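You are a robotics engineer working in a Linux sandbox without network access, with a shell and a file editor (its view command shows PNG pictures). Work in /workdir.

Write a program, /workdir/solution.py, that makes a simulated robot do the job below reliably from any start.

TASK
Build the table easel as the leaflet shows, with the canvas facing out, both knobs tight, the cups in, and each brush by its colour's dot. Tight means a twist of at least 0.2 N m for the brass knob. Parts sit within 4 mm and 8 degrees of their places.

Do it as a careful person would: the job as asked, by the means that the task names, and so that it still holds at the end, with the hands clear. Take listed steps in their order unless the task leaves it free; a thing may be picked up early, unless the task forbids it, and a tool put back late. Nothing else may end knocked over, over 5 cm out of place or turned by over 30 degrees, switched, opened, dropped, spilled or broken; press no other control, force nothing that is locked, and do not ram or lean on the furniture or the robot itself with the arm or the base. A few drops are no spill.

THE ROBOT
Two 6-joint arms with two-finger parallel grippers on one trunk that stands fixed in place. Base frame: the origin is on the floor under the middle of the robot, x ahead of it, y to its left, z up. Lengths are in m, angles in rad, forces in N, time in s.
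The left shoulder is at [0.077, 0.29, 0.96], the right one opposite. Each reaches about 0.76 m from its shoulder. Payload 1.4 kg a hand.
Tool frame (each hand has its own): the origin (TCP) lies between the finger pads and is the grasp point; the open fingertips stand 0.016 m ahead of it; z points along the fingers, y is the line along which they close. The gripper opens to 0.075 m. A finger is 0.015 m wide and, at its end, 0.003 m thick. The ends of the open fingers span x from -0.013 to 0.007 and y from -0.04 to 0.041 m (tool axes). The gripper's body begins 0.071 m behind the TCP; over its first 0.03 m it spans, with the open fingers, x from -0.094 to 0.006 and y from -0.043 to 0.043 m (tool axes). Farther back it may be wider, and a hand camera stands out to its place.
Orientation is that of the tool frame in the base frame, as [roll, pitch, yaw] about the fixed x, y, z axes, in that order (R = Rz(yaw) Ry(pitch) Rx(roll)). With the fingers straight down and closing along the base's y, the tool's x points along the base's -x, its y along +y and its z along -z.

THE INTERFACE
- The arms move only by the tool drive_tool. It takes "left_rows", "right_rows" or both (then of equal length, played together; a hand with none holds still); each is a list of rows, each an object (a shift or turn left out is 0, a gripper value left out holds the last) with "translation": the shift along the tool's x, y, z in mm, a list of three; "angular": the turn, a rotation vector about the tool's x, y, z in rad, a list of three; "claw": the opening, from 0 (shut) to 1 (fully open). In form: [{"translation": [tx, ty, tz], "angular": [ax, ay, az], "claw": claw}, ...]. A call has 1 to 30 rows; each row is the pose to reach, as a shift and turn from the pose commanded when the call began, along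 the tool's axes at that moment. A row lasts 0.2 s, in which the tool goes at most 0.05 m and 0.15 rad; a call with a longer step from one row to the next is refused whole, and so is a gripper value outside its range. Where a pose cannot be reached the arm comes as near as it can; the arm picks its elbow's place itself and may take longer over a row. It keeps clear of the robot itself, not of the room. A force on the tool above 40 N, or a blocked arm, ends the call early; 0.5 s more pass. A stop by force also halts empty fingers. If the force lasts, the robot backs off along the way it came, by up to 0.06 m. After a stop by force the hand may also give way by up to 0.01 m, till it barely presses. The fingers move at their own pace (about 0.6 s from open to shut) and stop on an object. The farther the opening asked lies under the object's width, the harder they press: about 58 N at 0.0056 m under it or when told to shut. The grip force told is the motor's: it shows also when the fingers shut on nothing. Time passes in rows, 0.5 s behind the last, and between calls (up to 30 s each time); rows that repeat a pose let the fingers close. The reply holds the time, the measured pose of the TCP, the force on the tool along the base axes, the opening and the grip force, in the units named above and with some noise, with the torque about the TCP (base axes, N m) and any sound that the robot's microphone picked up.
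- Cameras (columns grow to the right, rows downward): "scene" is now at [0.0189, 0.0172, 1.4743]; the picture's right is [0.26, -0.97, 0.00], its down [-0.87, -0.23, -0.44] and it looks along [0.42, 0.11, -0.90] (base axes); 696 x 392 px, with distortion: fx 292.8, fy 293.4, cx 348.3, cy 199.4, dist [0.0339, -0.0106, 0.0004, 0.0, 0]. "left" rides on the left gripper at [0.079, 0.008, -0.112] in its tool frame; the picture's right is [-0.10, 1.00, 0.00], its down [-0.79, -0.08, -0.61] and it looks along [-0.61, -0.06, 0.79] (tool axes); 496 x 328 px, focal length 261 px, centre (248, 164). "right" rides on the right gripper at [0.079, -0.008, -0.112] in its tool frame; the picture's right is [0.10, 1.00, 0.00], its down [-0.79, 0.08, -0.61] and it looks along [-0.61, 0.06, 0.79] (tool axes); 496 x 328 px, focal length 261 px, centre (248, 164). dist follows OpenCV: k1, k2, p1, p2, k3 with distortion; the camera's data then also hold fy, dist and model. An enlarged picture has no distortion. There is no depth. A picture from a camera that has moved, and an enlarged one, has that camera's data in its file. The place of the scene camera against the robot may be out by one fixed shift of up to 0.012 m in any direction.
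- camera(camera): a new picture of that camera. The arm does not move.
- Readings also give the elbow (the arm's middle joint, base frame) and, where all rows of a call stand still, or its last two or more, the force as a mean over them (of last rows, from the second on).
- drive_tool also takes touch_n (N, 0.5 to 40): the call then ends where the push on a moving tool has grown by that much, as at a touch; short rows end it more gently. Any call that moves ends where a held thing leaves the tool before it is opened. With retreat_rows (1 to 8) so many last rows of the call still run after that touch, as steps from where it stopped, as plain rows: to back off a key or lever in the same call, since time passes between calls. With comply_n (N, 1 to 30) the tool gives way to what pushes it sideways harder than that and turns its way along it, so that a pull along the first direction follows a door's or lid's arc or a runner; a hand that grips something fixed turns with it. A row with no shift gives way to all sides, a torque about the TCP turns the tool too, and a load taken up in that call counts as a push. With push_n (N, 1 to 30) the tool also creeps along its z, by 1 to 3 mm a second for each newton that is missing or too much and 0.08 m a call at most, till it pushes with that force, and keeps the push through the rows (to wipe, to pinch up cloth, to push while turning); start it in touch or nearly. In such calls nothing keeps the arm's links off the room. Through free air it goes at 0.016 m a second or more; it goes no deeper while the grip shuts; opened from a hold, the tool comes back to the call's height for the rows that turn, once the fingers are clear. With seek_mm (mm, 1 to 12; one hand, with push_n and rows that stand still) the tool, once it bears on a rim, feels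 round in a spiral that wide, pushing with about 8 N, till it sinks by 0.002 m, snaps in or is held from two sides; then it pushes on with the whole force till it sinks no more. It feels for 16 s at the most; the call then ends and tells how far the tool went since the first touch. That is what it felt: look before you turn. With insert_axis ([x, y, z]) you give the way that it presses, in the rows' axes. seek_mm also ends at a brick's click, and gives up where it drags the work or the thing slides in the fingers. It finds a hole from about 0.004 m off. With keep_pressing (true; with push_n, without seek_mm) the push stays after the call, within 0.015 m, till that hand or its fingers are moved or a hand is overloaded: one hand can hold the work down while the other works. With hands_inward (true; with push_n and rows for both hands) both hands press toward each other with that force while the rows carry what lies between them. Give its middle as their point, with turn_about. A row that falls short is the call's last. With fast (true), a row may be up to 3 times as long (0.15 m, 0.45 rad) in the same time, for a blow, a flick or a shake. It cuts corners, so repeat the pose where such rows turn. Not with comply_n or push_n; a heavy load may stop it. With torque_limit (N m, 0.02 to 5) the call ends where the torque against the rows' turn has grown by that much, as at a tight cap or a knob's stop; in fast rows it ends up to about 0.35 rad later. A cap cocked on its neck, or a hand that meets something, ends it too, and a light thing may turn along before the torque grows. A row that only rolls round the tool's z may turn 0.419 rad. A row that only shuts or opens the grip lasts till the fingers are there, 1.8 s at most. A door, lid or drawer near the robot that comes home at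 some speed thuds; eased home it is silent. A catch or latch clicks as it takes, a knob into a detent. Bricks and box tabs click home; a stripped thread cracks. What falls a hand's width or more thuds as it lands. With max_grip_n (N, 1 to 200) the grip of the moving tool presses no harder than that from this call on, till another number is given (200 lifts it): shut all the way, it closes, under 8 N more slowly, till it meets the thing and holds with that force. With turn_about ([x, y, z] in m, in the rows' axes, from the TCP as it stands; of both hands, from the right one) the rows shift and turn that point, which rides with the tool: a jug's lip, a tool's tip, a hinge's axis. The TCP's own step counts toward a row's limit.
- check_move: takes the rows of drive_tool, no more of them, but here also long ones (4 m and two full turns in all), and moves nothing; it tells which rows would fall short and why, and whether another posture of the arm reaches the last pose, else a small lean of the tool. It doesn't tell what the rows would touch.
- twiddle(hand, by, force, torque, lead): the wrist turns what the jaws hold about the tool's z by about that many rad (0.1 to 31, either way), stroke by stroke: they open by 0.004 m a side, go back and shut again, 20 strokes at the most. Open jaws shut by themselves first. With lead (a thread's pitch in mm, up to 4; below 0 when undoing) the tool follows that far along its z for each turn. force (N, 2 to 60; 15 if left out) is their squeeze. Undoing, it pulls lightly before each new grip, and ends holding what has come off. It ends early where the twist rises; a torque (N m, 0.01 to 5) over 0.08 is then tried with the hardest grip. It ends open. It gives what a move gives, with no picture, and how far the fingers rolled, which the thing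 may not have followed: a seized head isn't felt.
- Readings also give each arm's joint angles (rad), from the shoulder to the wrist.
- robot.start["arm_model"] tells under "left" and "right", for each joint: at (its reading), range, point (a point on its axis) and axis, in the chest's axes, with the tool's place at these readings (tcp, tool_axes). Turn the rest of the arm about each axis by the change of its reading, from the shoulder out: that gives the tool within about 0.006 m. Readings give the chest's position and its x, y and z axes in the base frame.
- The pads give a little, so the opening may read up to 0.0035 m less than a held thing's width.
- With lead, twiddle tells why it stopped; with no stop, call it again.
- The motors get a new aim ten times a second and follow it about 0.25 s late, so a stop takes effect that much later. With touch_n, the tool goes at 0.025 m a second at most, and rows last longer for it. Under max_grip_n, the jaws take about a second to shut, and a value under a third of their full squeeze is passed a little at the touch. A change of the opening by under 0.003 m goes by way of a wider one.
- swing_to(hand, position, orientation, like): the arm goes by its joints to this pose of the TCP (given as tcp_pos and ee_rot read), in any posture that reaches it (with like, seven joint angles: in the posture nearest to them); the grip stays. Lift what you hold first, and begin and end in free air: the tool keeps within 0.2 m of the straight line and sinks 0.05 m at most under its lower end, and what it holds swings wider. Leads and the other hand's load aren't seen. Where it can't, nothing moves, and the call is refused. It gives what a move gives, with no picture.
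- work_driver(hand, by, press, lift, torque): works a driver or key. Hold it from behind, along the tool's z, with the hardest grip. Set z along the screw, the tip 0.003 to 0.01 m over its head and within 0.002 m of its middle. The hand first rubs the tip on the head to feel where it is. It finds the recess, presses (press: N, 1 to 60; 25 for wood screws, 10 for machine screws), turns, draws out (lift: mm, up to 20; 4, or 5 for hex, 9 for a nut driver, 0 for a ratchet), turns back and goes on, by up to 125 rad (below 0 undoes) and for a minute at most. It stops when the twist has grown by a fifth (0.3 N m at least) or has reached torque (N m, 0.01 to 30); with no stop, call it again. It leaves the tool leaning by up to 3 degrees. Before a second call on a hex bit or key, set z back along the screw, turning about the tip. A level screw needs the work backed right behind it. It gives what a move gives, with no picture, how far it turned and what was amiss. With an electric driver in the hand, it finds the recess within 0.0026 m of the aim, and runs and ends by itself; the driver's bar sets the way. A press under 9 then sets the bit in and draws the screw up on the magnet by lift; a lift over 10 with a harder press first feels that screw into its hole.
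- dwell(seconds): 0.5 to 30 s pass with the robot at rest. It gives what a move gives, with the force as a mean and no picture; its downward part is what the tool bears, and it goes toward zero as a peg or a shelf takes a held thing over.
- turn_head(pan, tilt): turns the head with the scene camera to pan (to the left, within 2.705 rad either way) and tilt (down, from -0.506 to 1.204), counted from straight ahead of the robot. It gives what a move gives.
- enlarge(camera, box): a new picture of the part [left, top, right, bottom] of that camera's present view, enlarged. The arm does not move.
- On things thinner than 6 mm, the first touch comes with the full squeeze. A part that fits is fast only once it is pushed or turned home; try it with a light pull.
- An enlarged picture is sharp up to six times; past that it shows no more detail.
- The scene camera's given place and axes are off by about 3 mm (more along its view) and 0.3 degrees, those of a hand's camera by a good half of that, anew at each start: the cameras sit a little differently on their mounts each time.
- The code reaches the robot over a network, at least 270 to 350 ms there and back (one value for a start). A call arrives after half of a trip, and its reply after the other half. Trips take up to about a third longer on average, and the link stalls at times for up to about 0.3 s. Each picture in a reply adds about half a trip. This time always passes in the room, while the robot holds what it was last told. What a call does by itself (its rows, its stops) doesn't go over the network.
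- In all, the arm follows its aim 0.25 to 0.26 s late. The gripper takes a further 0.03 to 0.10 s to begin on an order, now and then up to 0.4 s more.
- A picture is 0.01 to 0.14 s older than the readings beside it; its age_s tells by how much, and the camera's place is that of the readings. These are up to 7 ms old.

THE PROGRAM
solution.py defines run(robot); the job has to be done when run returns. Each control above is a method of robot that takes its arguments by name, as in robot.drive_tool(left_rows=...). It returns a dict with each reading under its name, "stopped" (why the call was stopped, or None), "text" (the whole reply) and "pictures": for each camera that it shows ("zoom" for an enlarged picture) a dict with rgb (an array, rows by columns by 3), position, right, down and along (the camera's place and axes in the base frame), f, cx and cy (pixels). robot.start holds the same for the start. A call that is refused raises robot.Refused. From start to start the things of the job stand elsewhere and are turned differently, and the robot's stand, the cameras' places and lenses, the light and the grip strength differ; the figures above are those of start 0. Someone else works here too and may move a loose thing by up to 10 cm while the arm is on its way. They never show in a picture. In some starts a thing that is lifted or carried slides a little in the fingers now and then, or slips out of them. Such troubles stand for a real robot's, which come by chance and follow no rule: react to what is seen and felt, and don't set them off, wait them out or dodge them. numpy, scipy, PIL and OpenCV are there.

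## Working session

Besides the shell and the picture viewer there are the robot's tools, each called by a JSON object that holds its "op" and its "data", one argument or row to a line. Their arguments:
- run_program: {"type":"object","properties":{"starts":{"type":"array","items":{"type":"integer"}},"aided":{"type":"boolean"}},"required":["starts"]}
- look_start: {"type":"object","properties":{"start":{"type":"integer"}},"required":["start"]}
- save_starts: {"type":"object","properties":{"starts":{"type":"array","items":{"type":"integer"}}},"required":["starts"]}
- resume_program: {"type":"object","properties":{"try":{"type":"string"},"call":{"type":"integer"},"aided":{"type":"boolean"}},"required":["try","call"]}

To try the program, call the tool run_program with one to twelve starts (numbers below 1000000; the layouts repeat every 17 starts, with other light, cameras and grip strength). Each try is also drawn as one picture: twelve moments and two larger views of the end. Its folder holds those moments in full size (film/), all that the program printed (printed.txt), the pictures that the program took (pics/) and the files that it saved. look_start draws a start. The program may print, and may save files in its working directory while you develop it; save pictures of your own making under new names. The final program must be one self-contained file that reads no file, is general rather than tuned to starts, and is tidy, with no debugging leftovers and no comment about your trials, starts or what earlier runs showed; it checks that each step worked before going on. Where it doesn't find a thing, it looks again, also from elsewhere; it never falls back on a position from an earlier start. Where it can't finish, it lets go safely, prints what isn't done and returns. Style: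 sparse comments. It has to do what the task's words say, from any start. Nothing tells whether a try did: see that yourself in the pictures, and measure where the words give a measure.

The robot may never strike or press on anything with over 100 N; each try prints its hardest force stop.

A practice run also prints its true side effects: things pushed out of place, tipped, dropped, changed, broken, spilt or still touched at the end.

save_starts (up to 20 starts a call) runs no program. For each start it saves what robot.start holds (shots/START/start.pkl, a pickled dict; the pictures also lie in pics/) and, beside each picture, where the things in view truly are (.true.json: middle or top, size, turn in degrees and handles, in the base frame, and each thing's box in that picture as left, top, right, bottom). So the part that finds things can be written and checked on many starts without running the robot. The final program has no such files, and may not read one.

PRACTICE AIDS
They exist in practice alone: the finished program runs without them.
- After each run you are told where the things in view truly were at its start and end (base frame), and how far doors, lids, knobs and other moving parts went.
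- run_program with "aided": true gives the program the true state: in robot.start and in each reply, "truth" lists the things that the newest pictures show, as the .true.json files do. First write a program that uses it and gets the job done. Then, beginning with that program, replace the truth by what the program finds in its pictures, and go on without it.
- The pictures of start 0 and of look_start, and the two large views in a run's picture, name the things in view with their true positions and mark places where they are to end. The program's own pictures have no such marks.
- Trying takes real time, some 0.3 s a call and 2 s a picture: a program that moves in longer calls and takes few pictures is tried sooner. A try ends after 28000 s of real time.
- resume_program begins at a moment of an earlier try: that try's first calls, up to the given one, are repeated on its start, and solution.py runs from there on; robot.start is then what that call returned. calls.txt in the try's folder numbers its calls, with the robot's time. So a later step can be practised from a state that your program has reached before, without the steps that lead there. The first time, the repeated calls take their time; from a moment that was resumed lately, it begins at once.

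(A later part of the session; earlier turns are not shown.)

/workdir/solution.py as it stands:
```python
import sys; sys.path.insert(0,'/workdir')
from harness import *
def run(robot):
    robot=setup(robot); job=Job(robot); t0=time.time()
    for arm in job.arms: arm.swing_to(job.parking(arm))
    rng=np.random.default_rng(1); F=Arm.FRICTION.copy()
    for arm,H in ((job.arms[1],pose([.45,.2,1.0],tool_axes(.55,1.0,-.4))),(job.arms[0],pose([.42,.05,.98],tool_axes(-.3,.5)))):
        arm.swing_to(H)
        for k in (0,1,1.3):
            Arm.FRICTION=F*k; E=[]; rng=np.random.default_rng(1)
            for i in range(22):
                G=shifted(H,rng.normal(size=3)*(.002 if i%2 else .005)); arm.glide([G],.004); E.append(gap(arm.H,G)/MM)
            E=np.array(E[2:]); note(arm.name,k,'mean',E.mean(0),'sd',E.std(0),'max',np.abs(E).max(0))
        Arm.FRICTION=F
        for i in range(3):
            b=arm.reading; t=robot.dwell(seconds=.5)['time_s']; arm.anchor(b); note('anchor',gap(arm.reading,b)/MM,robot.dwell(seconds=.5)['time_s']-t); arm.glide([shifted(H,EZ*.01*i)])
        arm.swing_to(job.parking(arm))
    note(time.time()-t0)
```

```bash
cd /workdir && ls && wc -l src/*.py && cat mock.py && cat harness.py && cat stub.py && cat build.py && cat ed.py
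```

```text
__pycache__
build.py
dev.py
ed.py
fstat.py
harness.py
jerr.py
mock.py
mont.py
pics
plot.py
runs
shots
solution.py
src
start0
state.py
stiff.py
stub.py
tmp
   128 src/a_geom.py
    74 src/b_kin.py
   173 src/c_shape.py
   151 src/d_models.py
    11 src/devlog.py
   280 src/e_vision.py
   368 src/f_robot.py
   307 src/g_world.py
   390 src/h_plan.py
   266 src/i_hand.py
   217 src/j_job.py
  2365 total
"""kinematic dry run without pictures: python mock.py layouts..."""
from harness import *
import traceback,io
WEIGHTS.update({k:0 for k in SHAPES})
class Mock:
    Refused=type('Refused',(Exception,),{})
    def __init__(s,n):
        s.start=pickle.load(open(f'/workdir/shots/{n}/start.pkl','rb')); s.n=0; s.t=0; s.pics=0; s.r={k:v for k,v in s.start.items() if k!='pictures'}; s.r['stopped']=None
        s.c={h:pose(s.r[h+'_tcp_pos'],from_rpy(s.r[h+'_ee_rot'])) for h in('left','right')}
    def rep(s):
        s.n+=1; s.t+=.9
        for h,T in s.c.items(): s.r[h+'_tcp_pos']=T[:3,3].copy(); s.r[h+'_ee_rot']=to_rpy(T[:3,:3])
        return dict(s.r)
    def check_move(s,**kw):
        h=list(kw)[0][:-5]; a=s.job.arms[h=='right']; assert len(kw[h+'_rows'])<=30; s.n+=1; s.t+=.45
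        for r in kw[h+'_rows']:
            q=a.chain.solve(s.c[h]@pose(np.array(r['translation'])*MM,rot(r['angular'])))
            if clearance(a.body(q,a.width),[(TRUNK,a.mount)],.01)<0: return {'text':'would fall short'}
        return {'text':''}
    def swing_to(s,hand,position,orientation,like=None): s.c[hand]=pose(position,from_rpy(orientation)); return s.rep()
    def turn_head(s,**k): return s.rep()
    dwell=turn_head
    def drive_tool(s,**kw):
        for a in s.job.arms:
            h=a.name; rows=kw.get(h+'_rows')
            if not rows: continue
            C=s.c[h]; s.t+=.2*len(rows); assert len(rows)<=30
            for r in rows:
                T=C@pose(np.array(r['translation'])*MM,rot(r['angular'])); d=gap(T,s.c[h]); s.c[h]=T
                assert norm(d[:3])<=.05 and norm(d[3:])<=.15,d
                if a.chain.slack(a.chain.solve(T))<-0.02: note('MOCK unreachable',a.chain.slack(a.chain.solve(T)))
                if 'claw' in r: s.r[h+'_gripper_width']=r['claw']*.075 or s.w; s.r[h+'_finger_force']=0 if r['claw'] else 44
        return s.rep()
    def camera(s,camera,box=None):
        s.n+=1; s.t+=.5; s.pics+=1; p=dict(s.start['pictures'][camera]); p['dist']=None
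        for a in s.job.arms:
            if a.name==camera: T=s.c[camera]@a.lens; p.update(position=T[:3,3],right=T[:3,0],down=T[:3,1],along=T[:3,2])
        return {'pictures':{camera:p,'zoom':p}}
    enlarge=camera
def truth(n):
    import json,glob
    out=[]
    for f in glob.glob(f'/workdir/shots/{n}/pics/*.true.json'):
        out+=[t for t in json.load(open(f))['things'] if not any(t['name']==u['name'] and norm(np.subtract(t['centre'],u['centre']))<.003 for u in out)]
    return out
class MJ(Job):
    def find_kit(s,v):
        b=[t for t in s.tr if t['name']=='bottom brace'][0]['centre']; s.kit=pose([b[0]+.03,b[1]-.19,.749]); s.base.put(s.kit,spread(.1,.001)); return True
    def orient(s,*a,**k): return True
    def keep_up(s): s.head.picture(); return []
    def read_dots(s): return dict(zip(BRUSH_COLOURS,BRUSH_HOLES))
    def follow(s,t,*a,**k):
        p=getattr(s,'last',None)
        if p and t is p.thing and not t.arm and not t.fitted and norm(t.T[:3,3]-p.seat.short(0)[:3,3])<.02: t.place=p.seat.short(0)@p.twin
        s.belief.cov*=0
        return True
    def seize(s,p): s.robot.w=p.grasp.width; s.last=None; r=Job.seize(s,p); s.last=p; s.out.append(f"{p.thing.kind[:3]}:{p.arm.name[0]}{p.cost:.1f}{'' if p.seat.forces else '>'}"); return r
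    def rub(s,p,m,*a,**k): return Job.rub(s,p,np.maximum(m,1),*a[:1])
    def widest_sweep(s,k): r=Job.widest_sweep(s,k); s.robot.w=.025; s.knob=k; s.out.append(f'turn:{r[0].name[0]}{r[2][0]}..{r[2][-1]}/{angle(r[1][:3,2],-EZ)/DEG:.0f}'); s.robot.r[r[0].name+'_torque']=[0,0,.33]; return r
    def find(s,thing,views,hints=()):
        for t in s.tr:
            k=KIND.get(t['name'],t['name'].split()[0])
            if k==thing.kind:
                s.tr.remove(t); R=(spin(EZ,t['yaw']+90)@spin(EY,t['tilt']))[:3,:3]; X=thing.shape.points@R.T
                T=pose(np.array(t['centre'])-(X.min(0)+X.max(0))/2,R); break
        else: T=s.kit@at_mm(-120,-395,0)
        thing.put(T,spread(.1,.001)); return True
def dry(n,verbose=False):
    r=Mock(n); j=r.job=MJ(r); j.tr=truth(n); f=io.StringIO(); devlog.HOOK.update(n=lambda:r.n,file=f); j.survey(); out=j.out=[]
    for name,action in j.steps():
        t0=time.time()
        try:
            for _ in range(4):
                if action(): break
            else: raise Setback('loop')
            if time.time()-t0>12: out.append(f'({time.time()-t0:.0f}s)')
        except Setback as e:
            out.append(f'{name}:FAIL {e}({time.time()-t0:.0f}s)')
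            if verbose: traceback.print_exc()
            break
    else: j.withdraw()
    print(n,j.kit[:2,3],*out,f'calls {r.n} pics {r.pics} t {r.t:.0f}')
    L=[l for l in f.getvalue().splitlines() if ('route' in l and int(l.split()[-1])>120) or any(k in l for k in('MOCK','NO WAY','OFF')+(('PLAN','route') if verbose else ()))]
    if L: print('\n'.join(L[:60 if verbose else 4]))
if __name__=='__main__':
    for n in sys.argv[1:]: dry(int(n),len(sys.argv)==2)
"""dev harness: logging, recording, truth checks, checkpoints"""
import sys,os; sys.path[:0]=['/workdir','/workdir/src']
os.environ['OMP_NUM_THREADS']='1'; os.environ['OPENBLAS_NUM_THREADS']='1'
from dev import *
import devlog
from j_job import *
cv2.setNumThreads(1)
KIND={'easel upright':'upright','ledge peg':'peg','bottom brace':'brace','canvas ledge':'ledge','canvas clamp':'clamp','top rail':'rail','painted canvas':'canvas','dipping cup':'cup','brass knob':'knob'}
def overlay(w,v,sc=1):
    im=v.rgb.copy() if sc==1 else cv2.resize(v.rgb,None,fx=sc,fy=sc,interpolation=cv2.INTER_CUBIC); z=np.zeros((6,1))
    for o,sh,T in [(t,t.shape,t.T) for t in w.known()+w.arms[0].fingers+w.arms[1].fingers]+[(s,s,w.kit) for s in [MAT]+PROPS+RACKS]:
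        if not w.in_view(v,sh,T): continue
        s=Sight(v,sh,T,z,z,*w.blockers(v.eye,o)); s.prepare(np.zeros(1),4)
        for u,vv in ((s.uv+0.5)*sc-0.5).round().astype(int): im[vv,u]=(0,255,255); im[vv,u+1]=(0,0,255)
    return im
def keep(w,v):
    os.makedirs(OUT[0],exist_ok=True); cv2.imwrite(f'{OUT[0]}/{v.n:04d}{v.eye.name[0]}.png',overlay(w,v)[:,:,::-1],[cv2.IMWRITE_PNG_COMPRESSION,1])
OUT=['ov']
def compare(w,truth,K):
    out=[]
    for t in truth:
        k=KIND.get(t['name'],t['name'].split()[0]); c=np.array(t['centre'])-K
        d=[(norm(apply(inv(w.kit),x.middle)-c),x) for x in w.known() if x.kind==k]
        if not d: out.append(f'{k}:MISSING'); continue
        e,x=min(d,key=lambda a:a[0]); tl=angle(x.T[:3,2],EZ)/DEG; dy=(heading(x.T[:3,1])/DEG-180-t['yaw']+180)%360-180
        if e>0.0015 or abs(tl-t['tilt'])>3 or (k in('clamp','ledge','canvas') and abs(dy)>3): out.append(f"{k}:{devlog.fmt((apply(inv(w.kit),x.middle)-c)*1000)} tilt {tl:.0f}/{t['tilt']} dyaw {dy:.0f}")
    note('TRUTH',len(w.known()),*out)
KITS={(.52,.1):(0,7,11,14),(.42,0):(1,12,16),(.57,0):(2,),(.47,.05):(3,15),(.47,0):(4,5),(.37,.15):(6,),(.42,.05):(8,10),(.47,.15):(9,),(.52,0):(13,)}
def true_kit(w): return np.array([*min(KITS,key=lambda k:norm(w.kit[:2,3]-k)),.749])
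def check_truth(w,x,k):
    K=true_kit(w); m=apply(inv(w.kit),x.middle)
    c=[(norm(np.array(t['centre'])-K-m),t) for n,tr in getattr(w.robot,'truths',[])[-k:] for t in tr if KIND.get(t['name'],t['name'].split()[0])==x.kind]
    if c:
        e,t=min(c,key=lambda a:a[0]); R=w.kit[:3,:3].T@x.T[:3,:3]
        if e<.04: note('     true',(np.array(t['centre'])-K)/MM,'err',(m-t['centre']+K)/MM,f"tilt {angle(R[:,2],EZ)/DEG:.1f}/{t['tilt']}",*([] if x.kind in ROUND else [f"dyaw {(heading(R[:,1])/DEG-t['yaw']+90)%180-90:.1f}"]))
def attach(job,robot):
    job.robot=job.head.robot=robot
    for a in job.arms: a.robot=robot
def setup(robot):
    robot=Rec(robot); devlog.HOOK.update(n=lambda:robot.n,file=open('log.txt','w'),view=keep,check=check_truth); return robot
class Replay:
    Refused=type('Refused',(Exception,),{})
    def __init__(s,run): s.C=load(run); s.start=s.C[0][2]; s.n=s.n0=0
    def __getattr__(s,name):
        def call(**kw):
            s.n+=1; nm,k,r=s.C[s.n-s.n0]; assert nm==name,(s.n,nm,name)
            if isinstance(r,str): raise s.Refused(r)
            return r
        return call
def checkpoint(job,robot,k):
    attach(job,None); pickle.dump((job,robot.n),open(f'ck{k}.pkl','wb')); attach(job,robot)
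def restore(run,k,robot):
    job,n=pickle.load(open(rundir(run)+f'/ck{k}.pkl','rb')); attach(job,robot); robot.n=n
    for a in job.arms: a.__dict__.setdefault('trim',np.zeros(3)); a.__dict__.setdefault('held',None)
    return job
def final(job):
    job.keep_up(); r=job.robot.enlarge(camera='scene',box=[int(v) for v in np.clip(np.concatenate([f(job.head.whole.project(apply(job.kit,[(-.12,.15,0),(-.12,-.15,0),(0,.15,.27),(0,-.15,.27)])),axis=0) for f in(np.min,np.max)]),0,[696,392]*2)])
    note('FINAL',*[f"{t['name']}{devlog.fmt((np.array(t['centre'])-true_kit(job))/MM)}{t['tilt']}" for t in r.get('truth') or []])
def drive(robot,first=0,last=99,src=None):
    import traceback
    robot=setup(robot); t0=time.time()
    try:
        if src: job=restore(src,first,robot)
        else:
            job=Job(robot); job.survey()
            tr=robot.start.get('truth') or []; b=[t for t in tr if t['name']=='bottom brace']
            if b: b=b[0]['centre']; compare(job,tr,np.array([b[0]+.03,b[1]-.19,.749]))
        for k,(name,action) in list(enumerate(job.steps()))[first:last+2]:
            checkpoint(job,robot,k); note('STEP',k,name,'real',round(time.time()-t0),'cpu',round(time.process_time()))
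            if k<=last and not job.carry_out(name,action): note('GAVE UP',name); break
        if last==99: job.withdraw(); final(job)
    except Exception: note('CRASH',traceback.format_exc(-3))
import sys
a=sys.argv[1:]
open('/workdir/solution.py','w').write(f"import sys; sys.path.insert(0,'/workdir')\nfrom harness import *\ndef run(robot): drive(robot,{','.join(a)})\n")
"""python build.py [out]: the self-contained program"""
import glob,re,sys
text=''.join(open(f).read().rstrip('\n')+'\n' for f in sorted(glob.glob('/workdir/src/[a-z]_*.py')))
text='\n'.join(l for l in text.split('\n') if not l.rstrip().endswith('#dev'))
text=re.sub(r'\n{4,}','\n\n\n',text)
compile(text,'solution','exec'); assert 'note(' not in text and 'keep_view' not in text
open(sys.argv[1] if len(sys.argv)>1 else '/workdir/solution.py','w').write(text); print(text.count('\n'),'lines')
def sub(f,a,b,n=1):
    import glob
    f=glob.glob(f'/workdir/src/{f}*.py')[0] if len(f)<3 else f
    s=open(f).read(); assert a in s,(f,a); assert n!=1 or s.count(a)==1,('many',f,a); open(f,'w').write(s.replace(a,b))
def cut(f,a,b,new):
    import glob
    f=glob.glob(f'/workdir/src/{f}*.py')[0] if len(f)<3 else f
    s=open(f).read(); i=s.index(a); j=s.index(b,i+1) if b else len(s); open(f,'w').write(s[:i]+new+s[j:])
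```

```bash
cd /workdir && cat src/j_job.py
```

```text
from i_hand import *  #dev


# ---------------------------------------------------------------- the job

class Job(Handler):
    def survey(self):
        for arm in self.arms:
            arm.swing_to(self.parking(arm))
            arm.parked = True
        for pan, tilt in ((0.1, 1.0), (0.5, 0.9), (-0.4, 0.9), (0.0, 0.7)):
            if self.find_kit(self.head.turn(pan, tilt)):
                break
        else:
            raise Setback('the board with the base was not found')
        views = self.overviews()
        for thing in self.things[1:]:
            self.find(thing, views[1::-1] + views[2:] if thing.kind in BARS else views)
        self.brush_holes = self.read_dots()
        for arm in self.arms:
            for x, y, z, yaw, tilt in ((-0.2, 0.3, 0.25, 0.0, 0.15), (-0.17, 0.38, 0.16, -0.5, 0.35)):
                place = apply(self.kit, [x, y * arm.side, z])
                place[0] = max(place[0], 0.24)
                self.travel(arm, pose(place, tool_axes(yaw * arm.side, tilt)), OPENING)
                view = arm.picture()
                fit = self.weigh([view], arm.fingers)
                self.belief.learn(fit)
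                note('fingers', fit.count, fit.match, arm.errors[7] / MM)  #dev
                self.look([view])
            self.park(arm)

    def read_dots(self):
        """For each colour, the hole that has its dot."""
        dots = apply(self.base.T, np.array([(DOT_X, y, BASE_TOP) for _, y in BRUSH_HOLES]) * MM)
        view = self.head.picture(dots)
        self.orient(view)
        rgb = np.median(view.rgb[view.pixels(view.project(dots[:, None] + circle(12) * 2 * MM))], axis=1) * self.head.gains
        hues = cv2.cvtColor(rgb[None].astype(np.float32), cv2.COLOR_RGB2HSV)[0, :, 0]
        order = min(itertools.permutations(BRUSH_COLOURS),
                    key=lambda colours: norm(wrap((hues - [np.mean(PAINTS[c][0]) for c in colours]) * DEG)))
        note('dots', hues, order)  #dev
        return dict(zip(order, BRUSH_HOLES))

    def seek(self, things, hints=(), needed=False):
        """Looks for parts from above; for a needed one also with the hands' cameras, all round the board."""
        for arm in self.arms:
            self.park(arm)
        views = self.overviews()
        if any([self.find(thing, views, hints) for thing in things]) or not needed:
            return
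        for x, y in itertools.product((-0.12, 0.06), (-0.12, 0.12, -0.3, 0.3, -0.5, 0.5)):
            arm = self.arms[y < 0]
            self.park(self.other(arm))
            if self.view_from_hand(arm, apply(self.kit, [x, y, 0.03]), distances=(0.3, 0.36), dips=(45, 55, 65, 80)):
                view = arm.picture()
                self.look([view])
                if any(self.find(thing, [view], hints) for thing in things):
                    return
        raise Setback('it was not found')

    # Where the parts belong

    def nearest(self, kind, y):
        fitted = [t for t in self.things if t.kind == kind and t.fitted]
        return min(fitted, key=lambda t: norm(t.T[:3, 3] - apply(self.base.T, EY * y * MM)))

    def across(self, z):
        """The frame midway between the uprights, z mm above their feet."""
        a, b = (apply(self.nearest('upright', y).T, EZ * z * MM) for y in POSTS)
        return pose((a + b) / 2, rot(EZ * (heading(a - b) - math.pi / 2)))

    def hole_seats(self, x, y, depth):
        return [Seat(lambda d: self.base.T @ at_mm(x, y, BASE_TOP - depth + d), depth, (3, 6, 9), 2.5)]

    def peg_seats(self, y):
        def short(d):
            T = self.nearest('upright', y).T
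            T = T @ spin(EZ, 180 * (T[:3, 0] @ self.kit[:3, 0] < 0))
            return T @ at_mm(-7 - d, 0, PEG_HOLE) @ spin(EY, 90)
        return [Seat(short, 28, (3, 5), 2.5)]

    def bar_seats(self, z):
        """Over the thin studs a bar may lean toward the robot, which lets the arm reach farther."""
        def leaning(most):
            def short(d):
                lean = np.interp(z + d, (175, 195, 212), (0, min(most, 5), most)) * np.clip(d / 15, 0, 1)
                return self.across(z + d + 6) @ spin(EY, -lean) @ at_mm(z=-6)
            return Seat(short, STUD_TIP - z, (1, 2, 4), 1.0, most / 15, 183 - z)
        return [leaning(most) for most in (0, 8, 15)]

    def canvas_seats(self):
        def leaning(most):
            def short(d):
                return self.across(LEDGE_AT + 11.8 + d) @ at_mm(-14.8) @ spin(EY, -np.interp(d, (0, 12), (most / 3, most)))
            return Seat(short, 11.8, (1,), 0.5, most / 10, -9)
        return [leaning(most) for most in (3, 7, 11)]

    def knob_seats(self, y):
        start = RAIL_TOP + THREAD
        return [Seat(lambda d: self.nearest('upright', y).T @ at_mm(z=start + d), STUD_TIP - start, (1,), 1.0)]

    # The steps

    def steps(self):
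        """The leaflet's steps, each a name and an action that tells whether the step is done."""
        def fit(name, kind, seats, *where):
            return name, lambda: self.fit(kind, seats(*where))

        def tighten(y):
            self.keep_up()
            self.tighten(self.nearest('knob', y), self.nearest('upright', y))
            return True

        sides = list(zip(('left ', 'right '), POSTS, CUP_HOLES))
        return [
            ('board within reach', self.bring_near),
            *[fit(side + 'upright', 'upright', self.hole_seats, 0, y, MORTISE_DEPTH) for side, y, _ in sides],
            fit('brace', 'brace', self.bar_seats, MORTISE_DEPTH),
            *[fit(side + 'peg', 'peg', self.peg_seats, y) for side, y, _ in sides],
            fit('ledge', 'ledge', self.bar_seats, LEDGE_AT),
            fit('canvas', 'canvas', self.canvas_seats),
            fit('clamp', 'clamp', self.bar_seats, LEDGE_AT + 111.6),
            fit('top rail', 'rail', self.bar_seats, SHOULDER),
            *[step for side, y, _ in sides for step in (
                fit(side + 'knob', 'knob', self.knob_seats, y), (side + 'knob tight', lambda y=y: tighten(y)))],
            *[fit(side + 'cup', 'cup', self.hole_seats, *hole, WELL_DEPTH) for side, _, hole in sides],
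            *[fit(colour + ' brush', colour, lambda c: self.hole_seats(*self.brush_holes[c], WELL_DEPTH), colour)
              for colour in BRUSH_COLOURS],
            ('last look', self.inspect)]

    def bring_near(self):
        distance = np.mean([(inv(arm.mount) @ self.kit)[0, 3] for arm in self.arms])
        note('distance', distance / MM)  #dev
        if distance > 0.548:
            try:
                self.draw_board(min(42, (distance - 0.52) / MM))
            finally:
                self.keep_up()
                off_mat = [t for t in self.known() if MAT.outside(apply(inv(self.kit) @ t.T, t.shape.points)[:, :2], 2).max() > 0]
                for thing in off_mat:
                    thing.forget()
                self.seek(off_mat)
        return True

    def fit(self, kind, seats):
        """Makes one move with a part of that kind. True once one is home."""
        def loose():
            return [t for t in self.known() if t.kind == kind and not t.fitted]

        gone = self.keep_up()
        if gone and loose():
            self.seek(gone)
        missing = [t for t in self.things if t.kind == kind and t.place is None]
        if missing:
            self.seek(missing, [seats[0].short(d) for d in np.arange(0, seats[0].depth, 4)], not loose())
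        if not any(seats[0].has(thing) for thing in loose()):
            plan = self.plan([t for t in loose() if seats[0].engages(t)] or loose(), seats)
            note('PLAN', plan.arm.name, plan.cost, plan.grasp.G[:3, 3] / MM, 'z', (plan.seat.short(0) @ plan.twin @ plan.grasp.G)[:3, 2] * 10, 'jaws', plan.approach[0] / MM, 'seat', plan.seat.cost, '' if plan.seat.forces else 'STAGE')  #dev
            self.mishaps.append(plan)
            self.move(plan)
            self.mishaps.pop()
        for thing in loose():
            if seats[0].has(thing):
                thing.fitted, thing.seats, self.mishaps = True, seats, []
                return True
        return False

    def inspect(self):
        """Looks over the finished easel. A cup or brush that is no longer home is put back."""
        for arm in self.arms:
            self.park(arm)
        self.keep_up()
        view = self.head.picture(np.vstack([apply(t.T, t.shape.points) for t in self.things if t.fitted]), 0.01)
        self.orient(view)
        for thing in self.things[1:]:
            if thing.fitted:
                thing.blur(spread(0.7, 0.01))
                if self.follow(thing, [view]) is not False or self.confirm(thing, self.head) is not False:
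                    if thing.seats[0].has(thing, 4, 4, 8):
                        continue
            note('AMISS', thing.kind)  #dev
            if thing.kind not in ('cup', *BRUSH_COLOURS):
                print('The %s does not look right.' % thing.kind)
                continue
            if thing.fitted:
                thing.fitted = False
                thing.forget()
            if not self.fit(thing.kind, thing.seats):
                return False
        return True

    def carry_out(self, name, action):
        for _ in range(8):
            try:
                if action():
                    return True
            except (Setback, self.robot.Refused) as trouble:
                print('%s: %s' % (name, trouble))
                note('SETBACK', name, trouble)  #dev
        return False

    def withdraw(self):
        for arm in self.arms:
            self.carry_out('hands clear', lambda: self.park(arm) or True)


def run(robot):
    job = Job(robot)
    steps = job.steps()
    try:
        job.survey()
        while steps and job.carry_out(*steps[0]):
            steps.pop(0)
        job.withdraw()
    except (Setback, robot.Refused) as trouble:
        print(trouble)
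    print('Not done: ' + ', '.join(name for name, _ in steps) if steps else 'The easel is built.')
```

```bash
cd /workdir && cat src/i_hand.py
```

```text
from h_plan import *  #dev


# ---------------------------------------------------------------- handling a part

class Handler(Planner):
    def approach(self, thing, arm, G, jaws, offset):
        """Brings the open fingers round a part, guided by the hand's camera."""
        self.park(self.other(arm))
        self.travel(arm, shifted(thing.T @ G, offset), jaws)
        for share in (1, 0.6, 0.6):
            if share < 1:
                arm.glide([shifted(thing.T @ G, offset * share)])
            before = inv(arm.H) @ thing.T @ G
            thing.blur(spread((1.5, 1.5, 0.3), (0.005, 0.005, 0.02)))
            seen = self.look([arm.picture()], thing, 0.6)
            if not (seen or self.confirm(thing, self.head) or (seen is None and share < 1)):
                if not thing.fitted:
                    thing.forget()
                raise Setback('it is not where it was')
            if norm(gap(inv(arm.H) @ thing.T @ G, before)[:3]) < 2.5 * MM:
                break
        arm.reach([shifted(thing.T @ G, offset * share) for share in (0.6, 0.3, 0)])

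    def seize(self, plan):
        thing, arm, G = plan.thing, plan.arm, plan.turn @ plan.grasp.G
        self.approach(thing, arm, G, *plan.approach)
        x, _, z, _, turn, _ = gap(inv(thing.T @ G) @ arm.H, np.eye(4))
        arm.set_jaws(0)
        note('gripped', arm.width / MM, plan.grasp.width / MM, arm.grip, arm.force)  #dev
        if abs(arm.width - plan.grasp.width + MM) > (4 if thing.kind in BARS else 2) * MM:
            arm.set_jaws(plan.approach[0])
            arm.glide([shifted(arm.H, plan.approach[1])], 0.008)
            if not thing.fitted:
                thing.forget()
            raise Setback('the grasp missed')
        thing.put(inv(plan.grasp.G @ pose([x, 0, z], rot(EY * turn))), spread((1.5, 0.6, 1.5), (0.015, 0.05, 0.015)), arm)

    def lift(self, plan):
        arm, low = plan.arm, plan.arm.H
        high = shifted(low, EZ * 0.035)
        for _ in range(2):
            arm.glide([high], 0.006)
            note('  lift', gap(arm.H, high) / MM)  #dev
            if arm.H[2, 3] > high[2, 3] - 0.011:
                return
            arm.glide([nudged(low, np.append(rot(EZ * k)[0] * 3 + EZ * 3 * k, EZ * 30 * math.sin(k)) * MM) for k in range(14)])
        arm.glide([low], 0.006)
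        self.let_go(plan)
        raise Setback('it is stuck')

    def watch(self, thing, spot, loose=1.0):
        """Measures a held part against the easel with all cameras that see it."""
        views = [thing.arm.picture(), self.head.picture([spot, thing.middle], max(thing.shape.high[1], 0.03))]
        if not self.other(thing.arm).parked:
            views.append(self.other(thing.arm).picture(spot, 0.065))
        thing.blur(spread((0.3, 0.15, 0.3), (0.004, 0.008, 0.004)) * loose ** 2)
        if self.look(views, thing) is False:
            thing.blur(spread((6, 1, 6), (0.08, 0.2, 0.08)))
            if self.follow(thing, views, 5000) is False:
                raise Setback('it is not seen in the hand')

    def rub(self, plan, marks, radii=0.0, forces=0.0, wiggle=0.0, bias=np.zeros(6)):
        """Takes the held part along its way, circling and wiggling so that it does not catch."""
        thing, arm, seat, aims = plan.thing, plan.arm, plan.seat, []
        axes = swing(EZ, seat.axis())
        rows = np.column_stack(np.broadcast_arrays(marks, radii, forces, wiggle))
        for k, (d, radius, force, sway) in enumerate([*rows, rows[-1] * [1, 0, 1, 0]]):
            shift = axes @ rot(EZ * 1.1 * k)[:, 0] * radius * MM
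            turn = axes @ [0.5 * math.sin(0.9 * k), 0.5 * math.cos(0.9 * k), math.sin(0.55 * k)] * sway * DEG
            T = nudged(seat.short(d) @ plan.twin, bias + np.append(shift, turn))
            aims.append(arm.command(T @ inv(thing.place), axes[:, 2] * force, T[:3, 3]))
        arm.play(aims, 0.02)
        note('  rub', d, force, 'left', seat.left(thing), self.astray(plan) / MM, 'F', arm.force, 'lag', arm.lag / MM)  #dev
        return seat.left(thing)

    def astray(self, plan):
        return gap(plan.thing.T, plan.seat.short(plan.seat.left(plan.thing)) @ plan.twin)

    def relax(self, plan):
        self.rub(plan, [plan.seat.left(plan.thing)] * 2, bias=self.astray(plan))

    def tool(self, plan, d):
        return plan.seat.short(d) @ plan.twin @ inv(plan.thing.place)

    def present(self, plan):
        """Brings the held part before its place and finds out just how it stands to it."""
        thing, arm, seat, watcher = plan.thing, plan.arm, plan.seat, self.other(plan.arm)
        mouth, unlike = seat.short(seat.depth)[:3, 3], None
        self.look([arm.picture()], thing)
        self.travel(arm, self.tool(plan, seat.depth + 16))
        self.watch(thing, mouth, 3)
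        for _ in range(2 if seat.forces else 0):
            rates = swing(EZ, seat.axis())[:, :2].T @ thing.rates()[:3]
            doubt = math.sqrt(np.linalg.eigvalsh(rates @ self.belief.cov @ rates.T).max())
            note('  doubt', doubt / MM)  #dev
            busy = arm.body(arm.joints(self.tool(plan, 0)), 0.04)
            if doubt < (1.8 if thing.kind in BARS else 0.8) * MM or not self.view_from_hand(watcher, mouth, busy, unlike):
                break
            self.look([watcher.picture()], thing)
            self.look([watcher.picture(mouth, 0.065)], thing)
            unlike = watcher.camera[:3, 3]

    def press_on(self, plan, until, forces):
        """Works the part along its way, harder each time that it gets no farther."""
        seat, stride, forces = plan.seat, 4, list(forces)
        left = seat.left(plan.thing)
        while forces and left > until:
            guided = left < min(seat.depth - 7, seat.snug)
            count = max(12, int(stride / 2.5))
            marks = np.linspace(left - 1, max(left - stride, -3), count)
            bias = self.astray(plan) * guided * 0.7
            gain = left - self.rub(plan, marks, 1, np.linspace(0.3, 3, count).clip(0, 1) * forces[0], seat.wiggle, bias)
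            left, stride = left - gain, np.clip(4 + 2 * gain, 4, 50)
            if gain < 1.5:
                forces.pop(0)
        return left

    def insert(self, plan):
        thing, arm, seat, pushes = plan.thing, plan.arm, plan.seat, 0
        for radius in (1.5, 2.5, 1.5, 4, 2.5, 1.5):
            entered = seat.engages(thing)
            if not entered:
                arm.reach([self.tool(plan, seat.depth + 5)])
                self.watch(thing, thing.T[:3, 3])
                note('  hover', seat.left(thing), self.astray(plan) / MM)  #dev
                self.rub(plan, np.linspace(seat.depth + 3, seat.depth - 5, 12), radius, np.linspace(-1, 1, 12).clip(0))
                entered = self.press_on(plan, seat.caught - 2.5, (2, 4)) < seat.caught
            if entered:
                self.press_on(plan, -3, np.array(seat.forces) + 2 * min(pushes, 2))
                pushes += 1
            self.relax(plan)
            arm.unsettle(6)
            self.watch(thing, thing.T[:3, 3], 2)
            note('  in?', entered, seat.left(thing), self.astray(plan) / MM)  #dev
            if seat.has(thing, 2.2, 4.5, 10):
                return
        raise Setback('it does not go in')

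    def lower(self, plan):
        self.rub(plan, np.linspace(30, -1, 20), np.linspace(1.5, 0, 20), np.linspace(-2, 0.7, 20).clip(0))
        self.relax(plan)

    def back_off(self, arm, thing):
        _, jaws, offset = self.way_out(arm, arm.H, arm.width, self.obstacles(arm, thing), True)
        arm.set_jaws(jaws)
        arm.glide([shifted(arm.H, offset)], 0.008)

    def let_go(self, plan):
        thing = plan.thing
        if plan.arm.width > 3 * MM:
            thing.put(thing.T, spread((1.2, 1.2, 2), 0.025), about=thing.T[:3, 3])
        else:
            thing.forget()
        self.back_off(plan.arm, thing)

    def move(self, plan):
        """Carries out a plan. After a setback the part is put back, if it is still in the hand."""
        thing, arm = plan.thing, plan.arm
        self.seize(plan)
        origin = lying(thing.T)
        try:
            if plan.seat.engages(thing):
                plan.twin = plan.seat.twin(thing)
            else:
                self.lift(plan)
                self.present(plan)
            (self.insert if plan.seat.forces else self.lower)(plan)
        except Setback:
            arm.rest()
            if arm.held and arm.width > 3 * MM and not plan.seat.engages(thing):
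                plan.seat, plan.twin = origin, np.eye(4)
                self.present(plan)
                self.lower(plan)
            raise
        finally:
            if arm.held:
                self.let_go(plan)
        views = [arm.picture(), self.head.picture(apply(thing.T, thing.shape.points))]
        if self.look(views, thing) is False:
            thing.blur(spread(5, 0.1))
            if not self.follow(thing, views, 5000):
                thing.forget()
                raise Setback('it did not stay')
        note('RESULT', thing.kind, gap(thing.T, plan.seat.short(0) @ plan.twin) / MM)  #dev

    def draw_board(self, distance):
        """Draws the board toward the robot by the base, which bears on its stops."""
        start, back = self.base.T, self.kit[:3, 0]
        seat = Seat(lambda d: shifted(start, back * (d - distance) * MM), distance, range(5, 22), snug=-9)
        plan = self.plan([self.base], [seat])
        self.seize(plan)
        try:
            self.press_on(plan, 2, seat.forces)
            self.relax(plan)
        finally:
            nearer = np.append(back * (distance - seat.left(self.base)) * MM, np.zeros(3))
            self.head.correct(nearer)
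            for arm in self.arms:
                arm.correct(np.outer(np.arange(8) == 6, nearer))
            self.base.put(start, spread((0.6, 0.6, 0.05), (0, 0, 0.004)))
            self.back_off(plan.arm, self.base)

    def widest_sweep(self, knob):
        """The arm, its grasp and the headings (degrees, rising) through which it can turn a knob."""
        options = []
        for arm, tilt in itertools.product(self.arms, range(30, 66, 5)):
            G, obstacles = Grasp((4, 0, 9.5), 0, tilt, 25.8, dip=6.8).G, self.obstacles(arm, knob)

            def free(yaw):
                q = arm.joints(knob.T @ spin(EZ, yaw) @ G)
                return arm.slack(q) > 0.11 and self.room(arm, q, 0.038, obstacles, 0.002) > -MM

            for ok, run in itertools.groupby(range(-147, 148, 7), free):
                yaws = sorted(sorted(run, key=lambda yaw: abs(yaw + 20 * arm.side))[:20])
                if ok and len(yaws) > 5:
                    far = norm(knob.T[:3, 3] - arm.chain.shoulder)
                    options.append((abs(tilt - 45) / 4 - len(yaws) + 10 * far, arm, G, yaws))
        if not options:
            raise Setback('it cannot be turned')
        return min(options, key=lambda option: option[0])[1:]

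    def tighten(self, knob, post):
        """Screws a knob down in strokes, till it sits on the rail and has twice in a row withstood the twist."""
        def height():
            return apply(inv(post.T), knob.T[:3, 3])[2] / MM - RAIL_TOP

        def square_up(sunk=0.0):
            R = swing(EZ, post.T[:3, 2]) @ self.kit[:3, :3]
            knob.put(pose(knob.T[:3, 3] - R[:, 2] * sunk * MM, R), spread(0.5, 0.01))

        def tools(yaws):
            return [knob.T @ spin(EZ, yaw) @ G for yaw in yaws]

        square_up()
        arm, G, yaws = self.widest_sweep(knob)
        now, firm = yaws[len(yaws) // 2], 0
        note('SWEEP', arm.name, G[:3, 2] * 10, yaws[0], yaws[-1])  #dev
        self.approach(knob, arm, spin(EZ, now) @ G, 0.04, unit(EZ - tools([now])[0][:3, 2]) * 0.04)
        try:
            for stroke in range(int(360 * (THREAD + 6) / np.ptp(yaws))):
                arm.reach(tools([yaw for yaw in yaws if yaw >= now]), 2 * MM)
                arm.set_jaws(0)
                held, twist, now = abs(arm.width - 0.025) < 2 * MM, 0.0, yaws[-1]
                if held:
                    aims = [arm.command(H, -1.2 * EZ, knob.T[:3, 3]) for H in tools(yaws[::-1])]
                    stopped = arm.send(arm.rows(aims, 0.02), torque_limit=TIGHT)
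                    twist = TIGHT if stopped and 'torque' in stopped else arm.torque[2] - 0.05
                    now = min(yaws, key=lambda yaw: norm(gap(arm.H, tools([yaw])[0])[3:]))
                    square_up(np.clip(height(), 0, (yaws[-1] - now) / 360))
                note(' stroke', stroke, held, 'now', now, 'twist', twist, 'T', arm.torque * 10, 'w', arm.width / MM, arm.grip, 'height', height())  #dev
                held = held and arm.width > 0.02
                arm.set_jaws(0.038)
                if twist > TIGHT / 2 or stroke % 3 == 2 or not held:
                    knob.blur(spread(0.5 if held else 3, 0.01))
                    if self.look([arm.picture()], knob) is False and self.confirm(knob, self.head) is False:
                        raise Setback('it is not seen on its stud')
                    square_up()
                if not held:
                    raise Setback('the fingers came off it')
                firm = firm + 1 if twist >= TIGHT and height() < 1.8 else 0
                if firm == 2:
                    return
            raise Setback('it does not come tight')
        finally:
            self.back_off(arm, knob)
```

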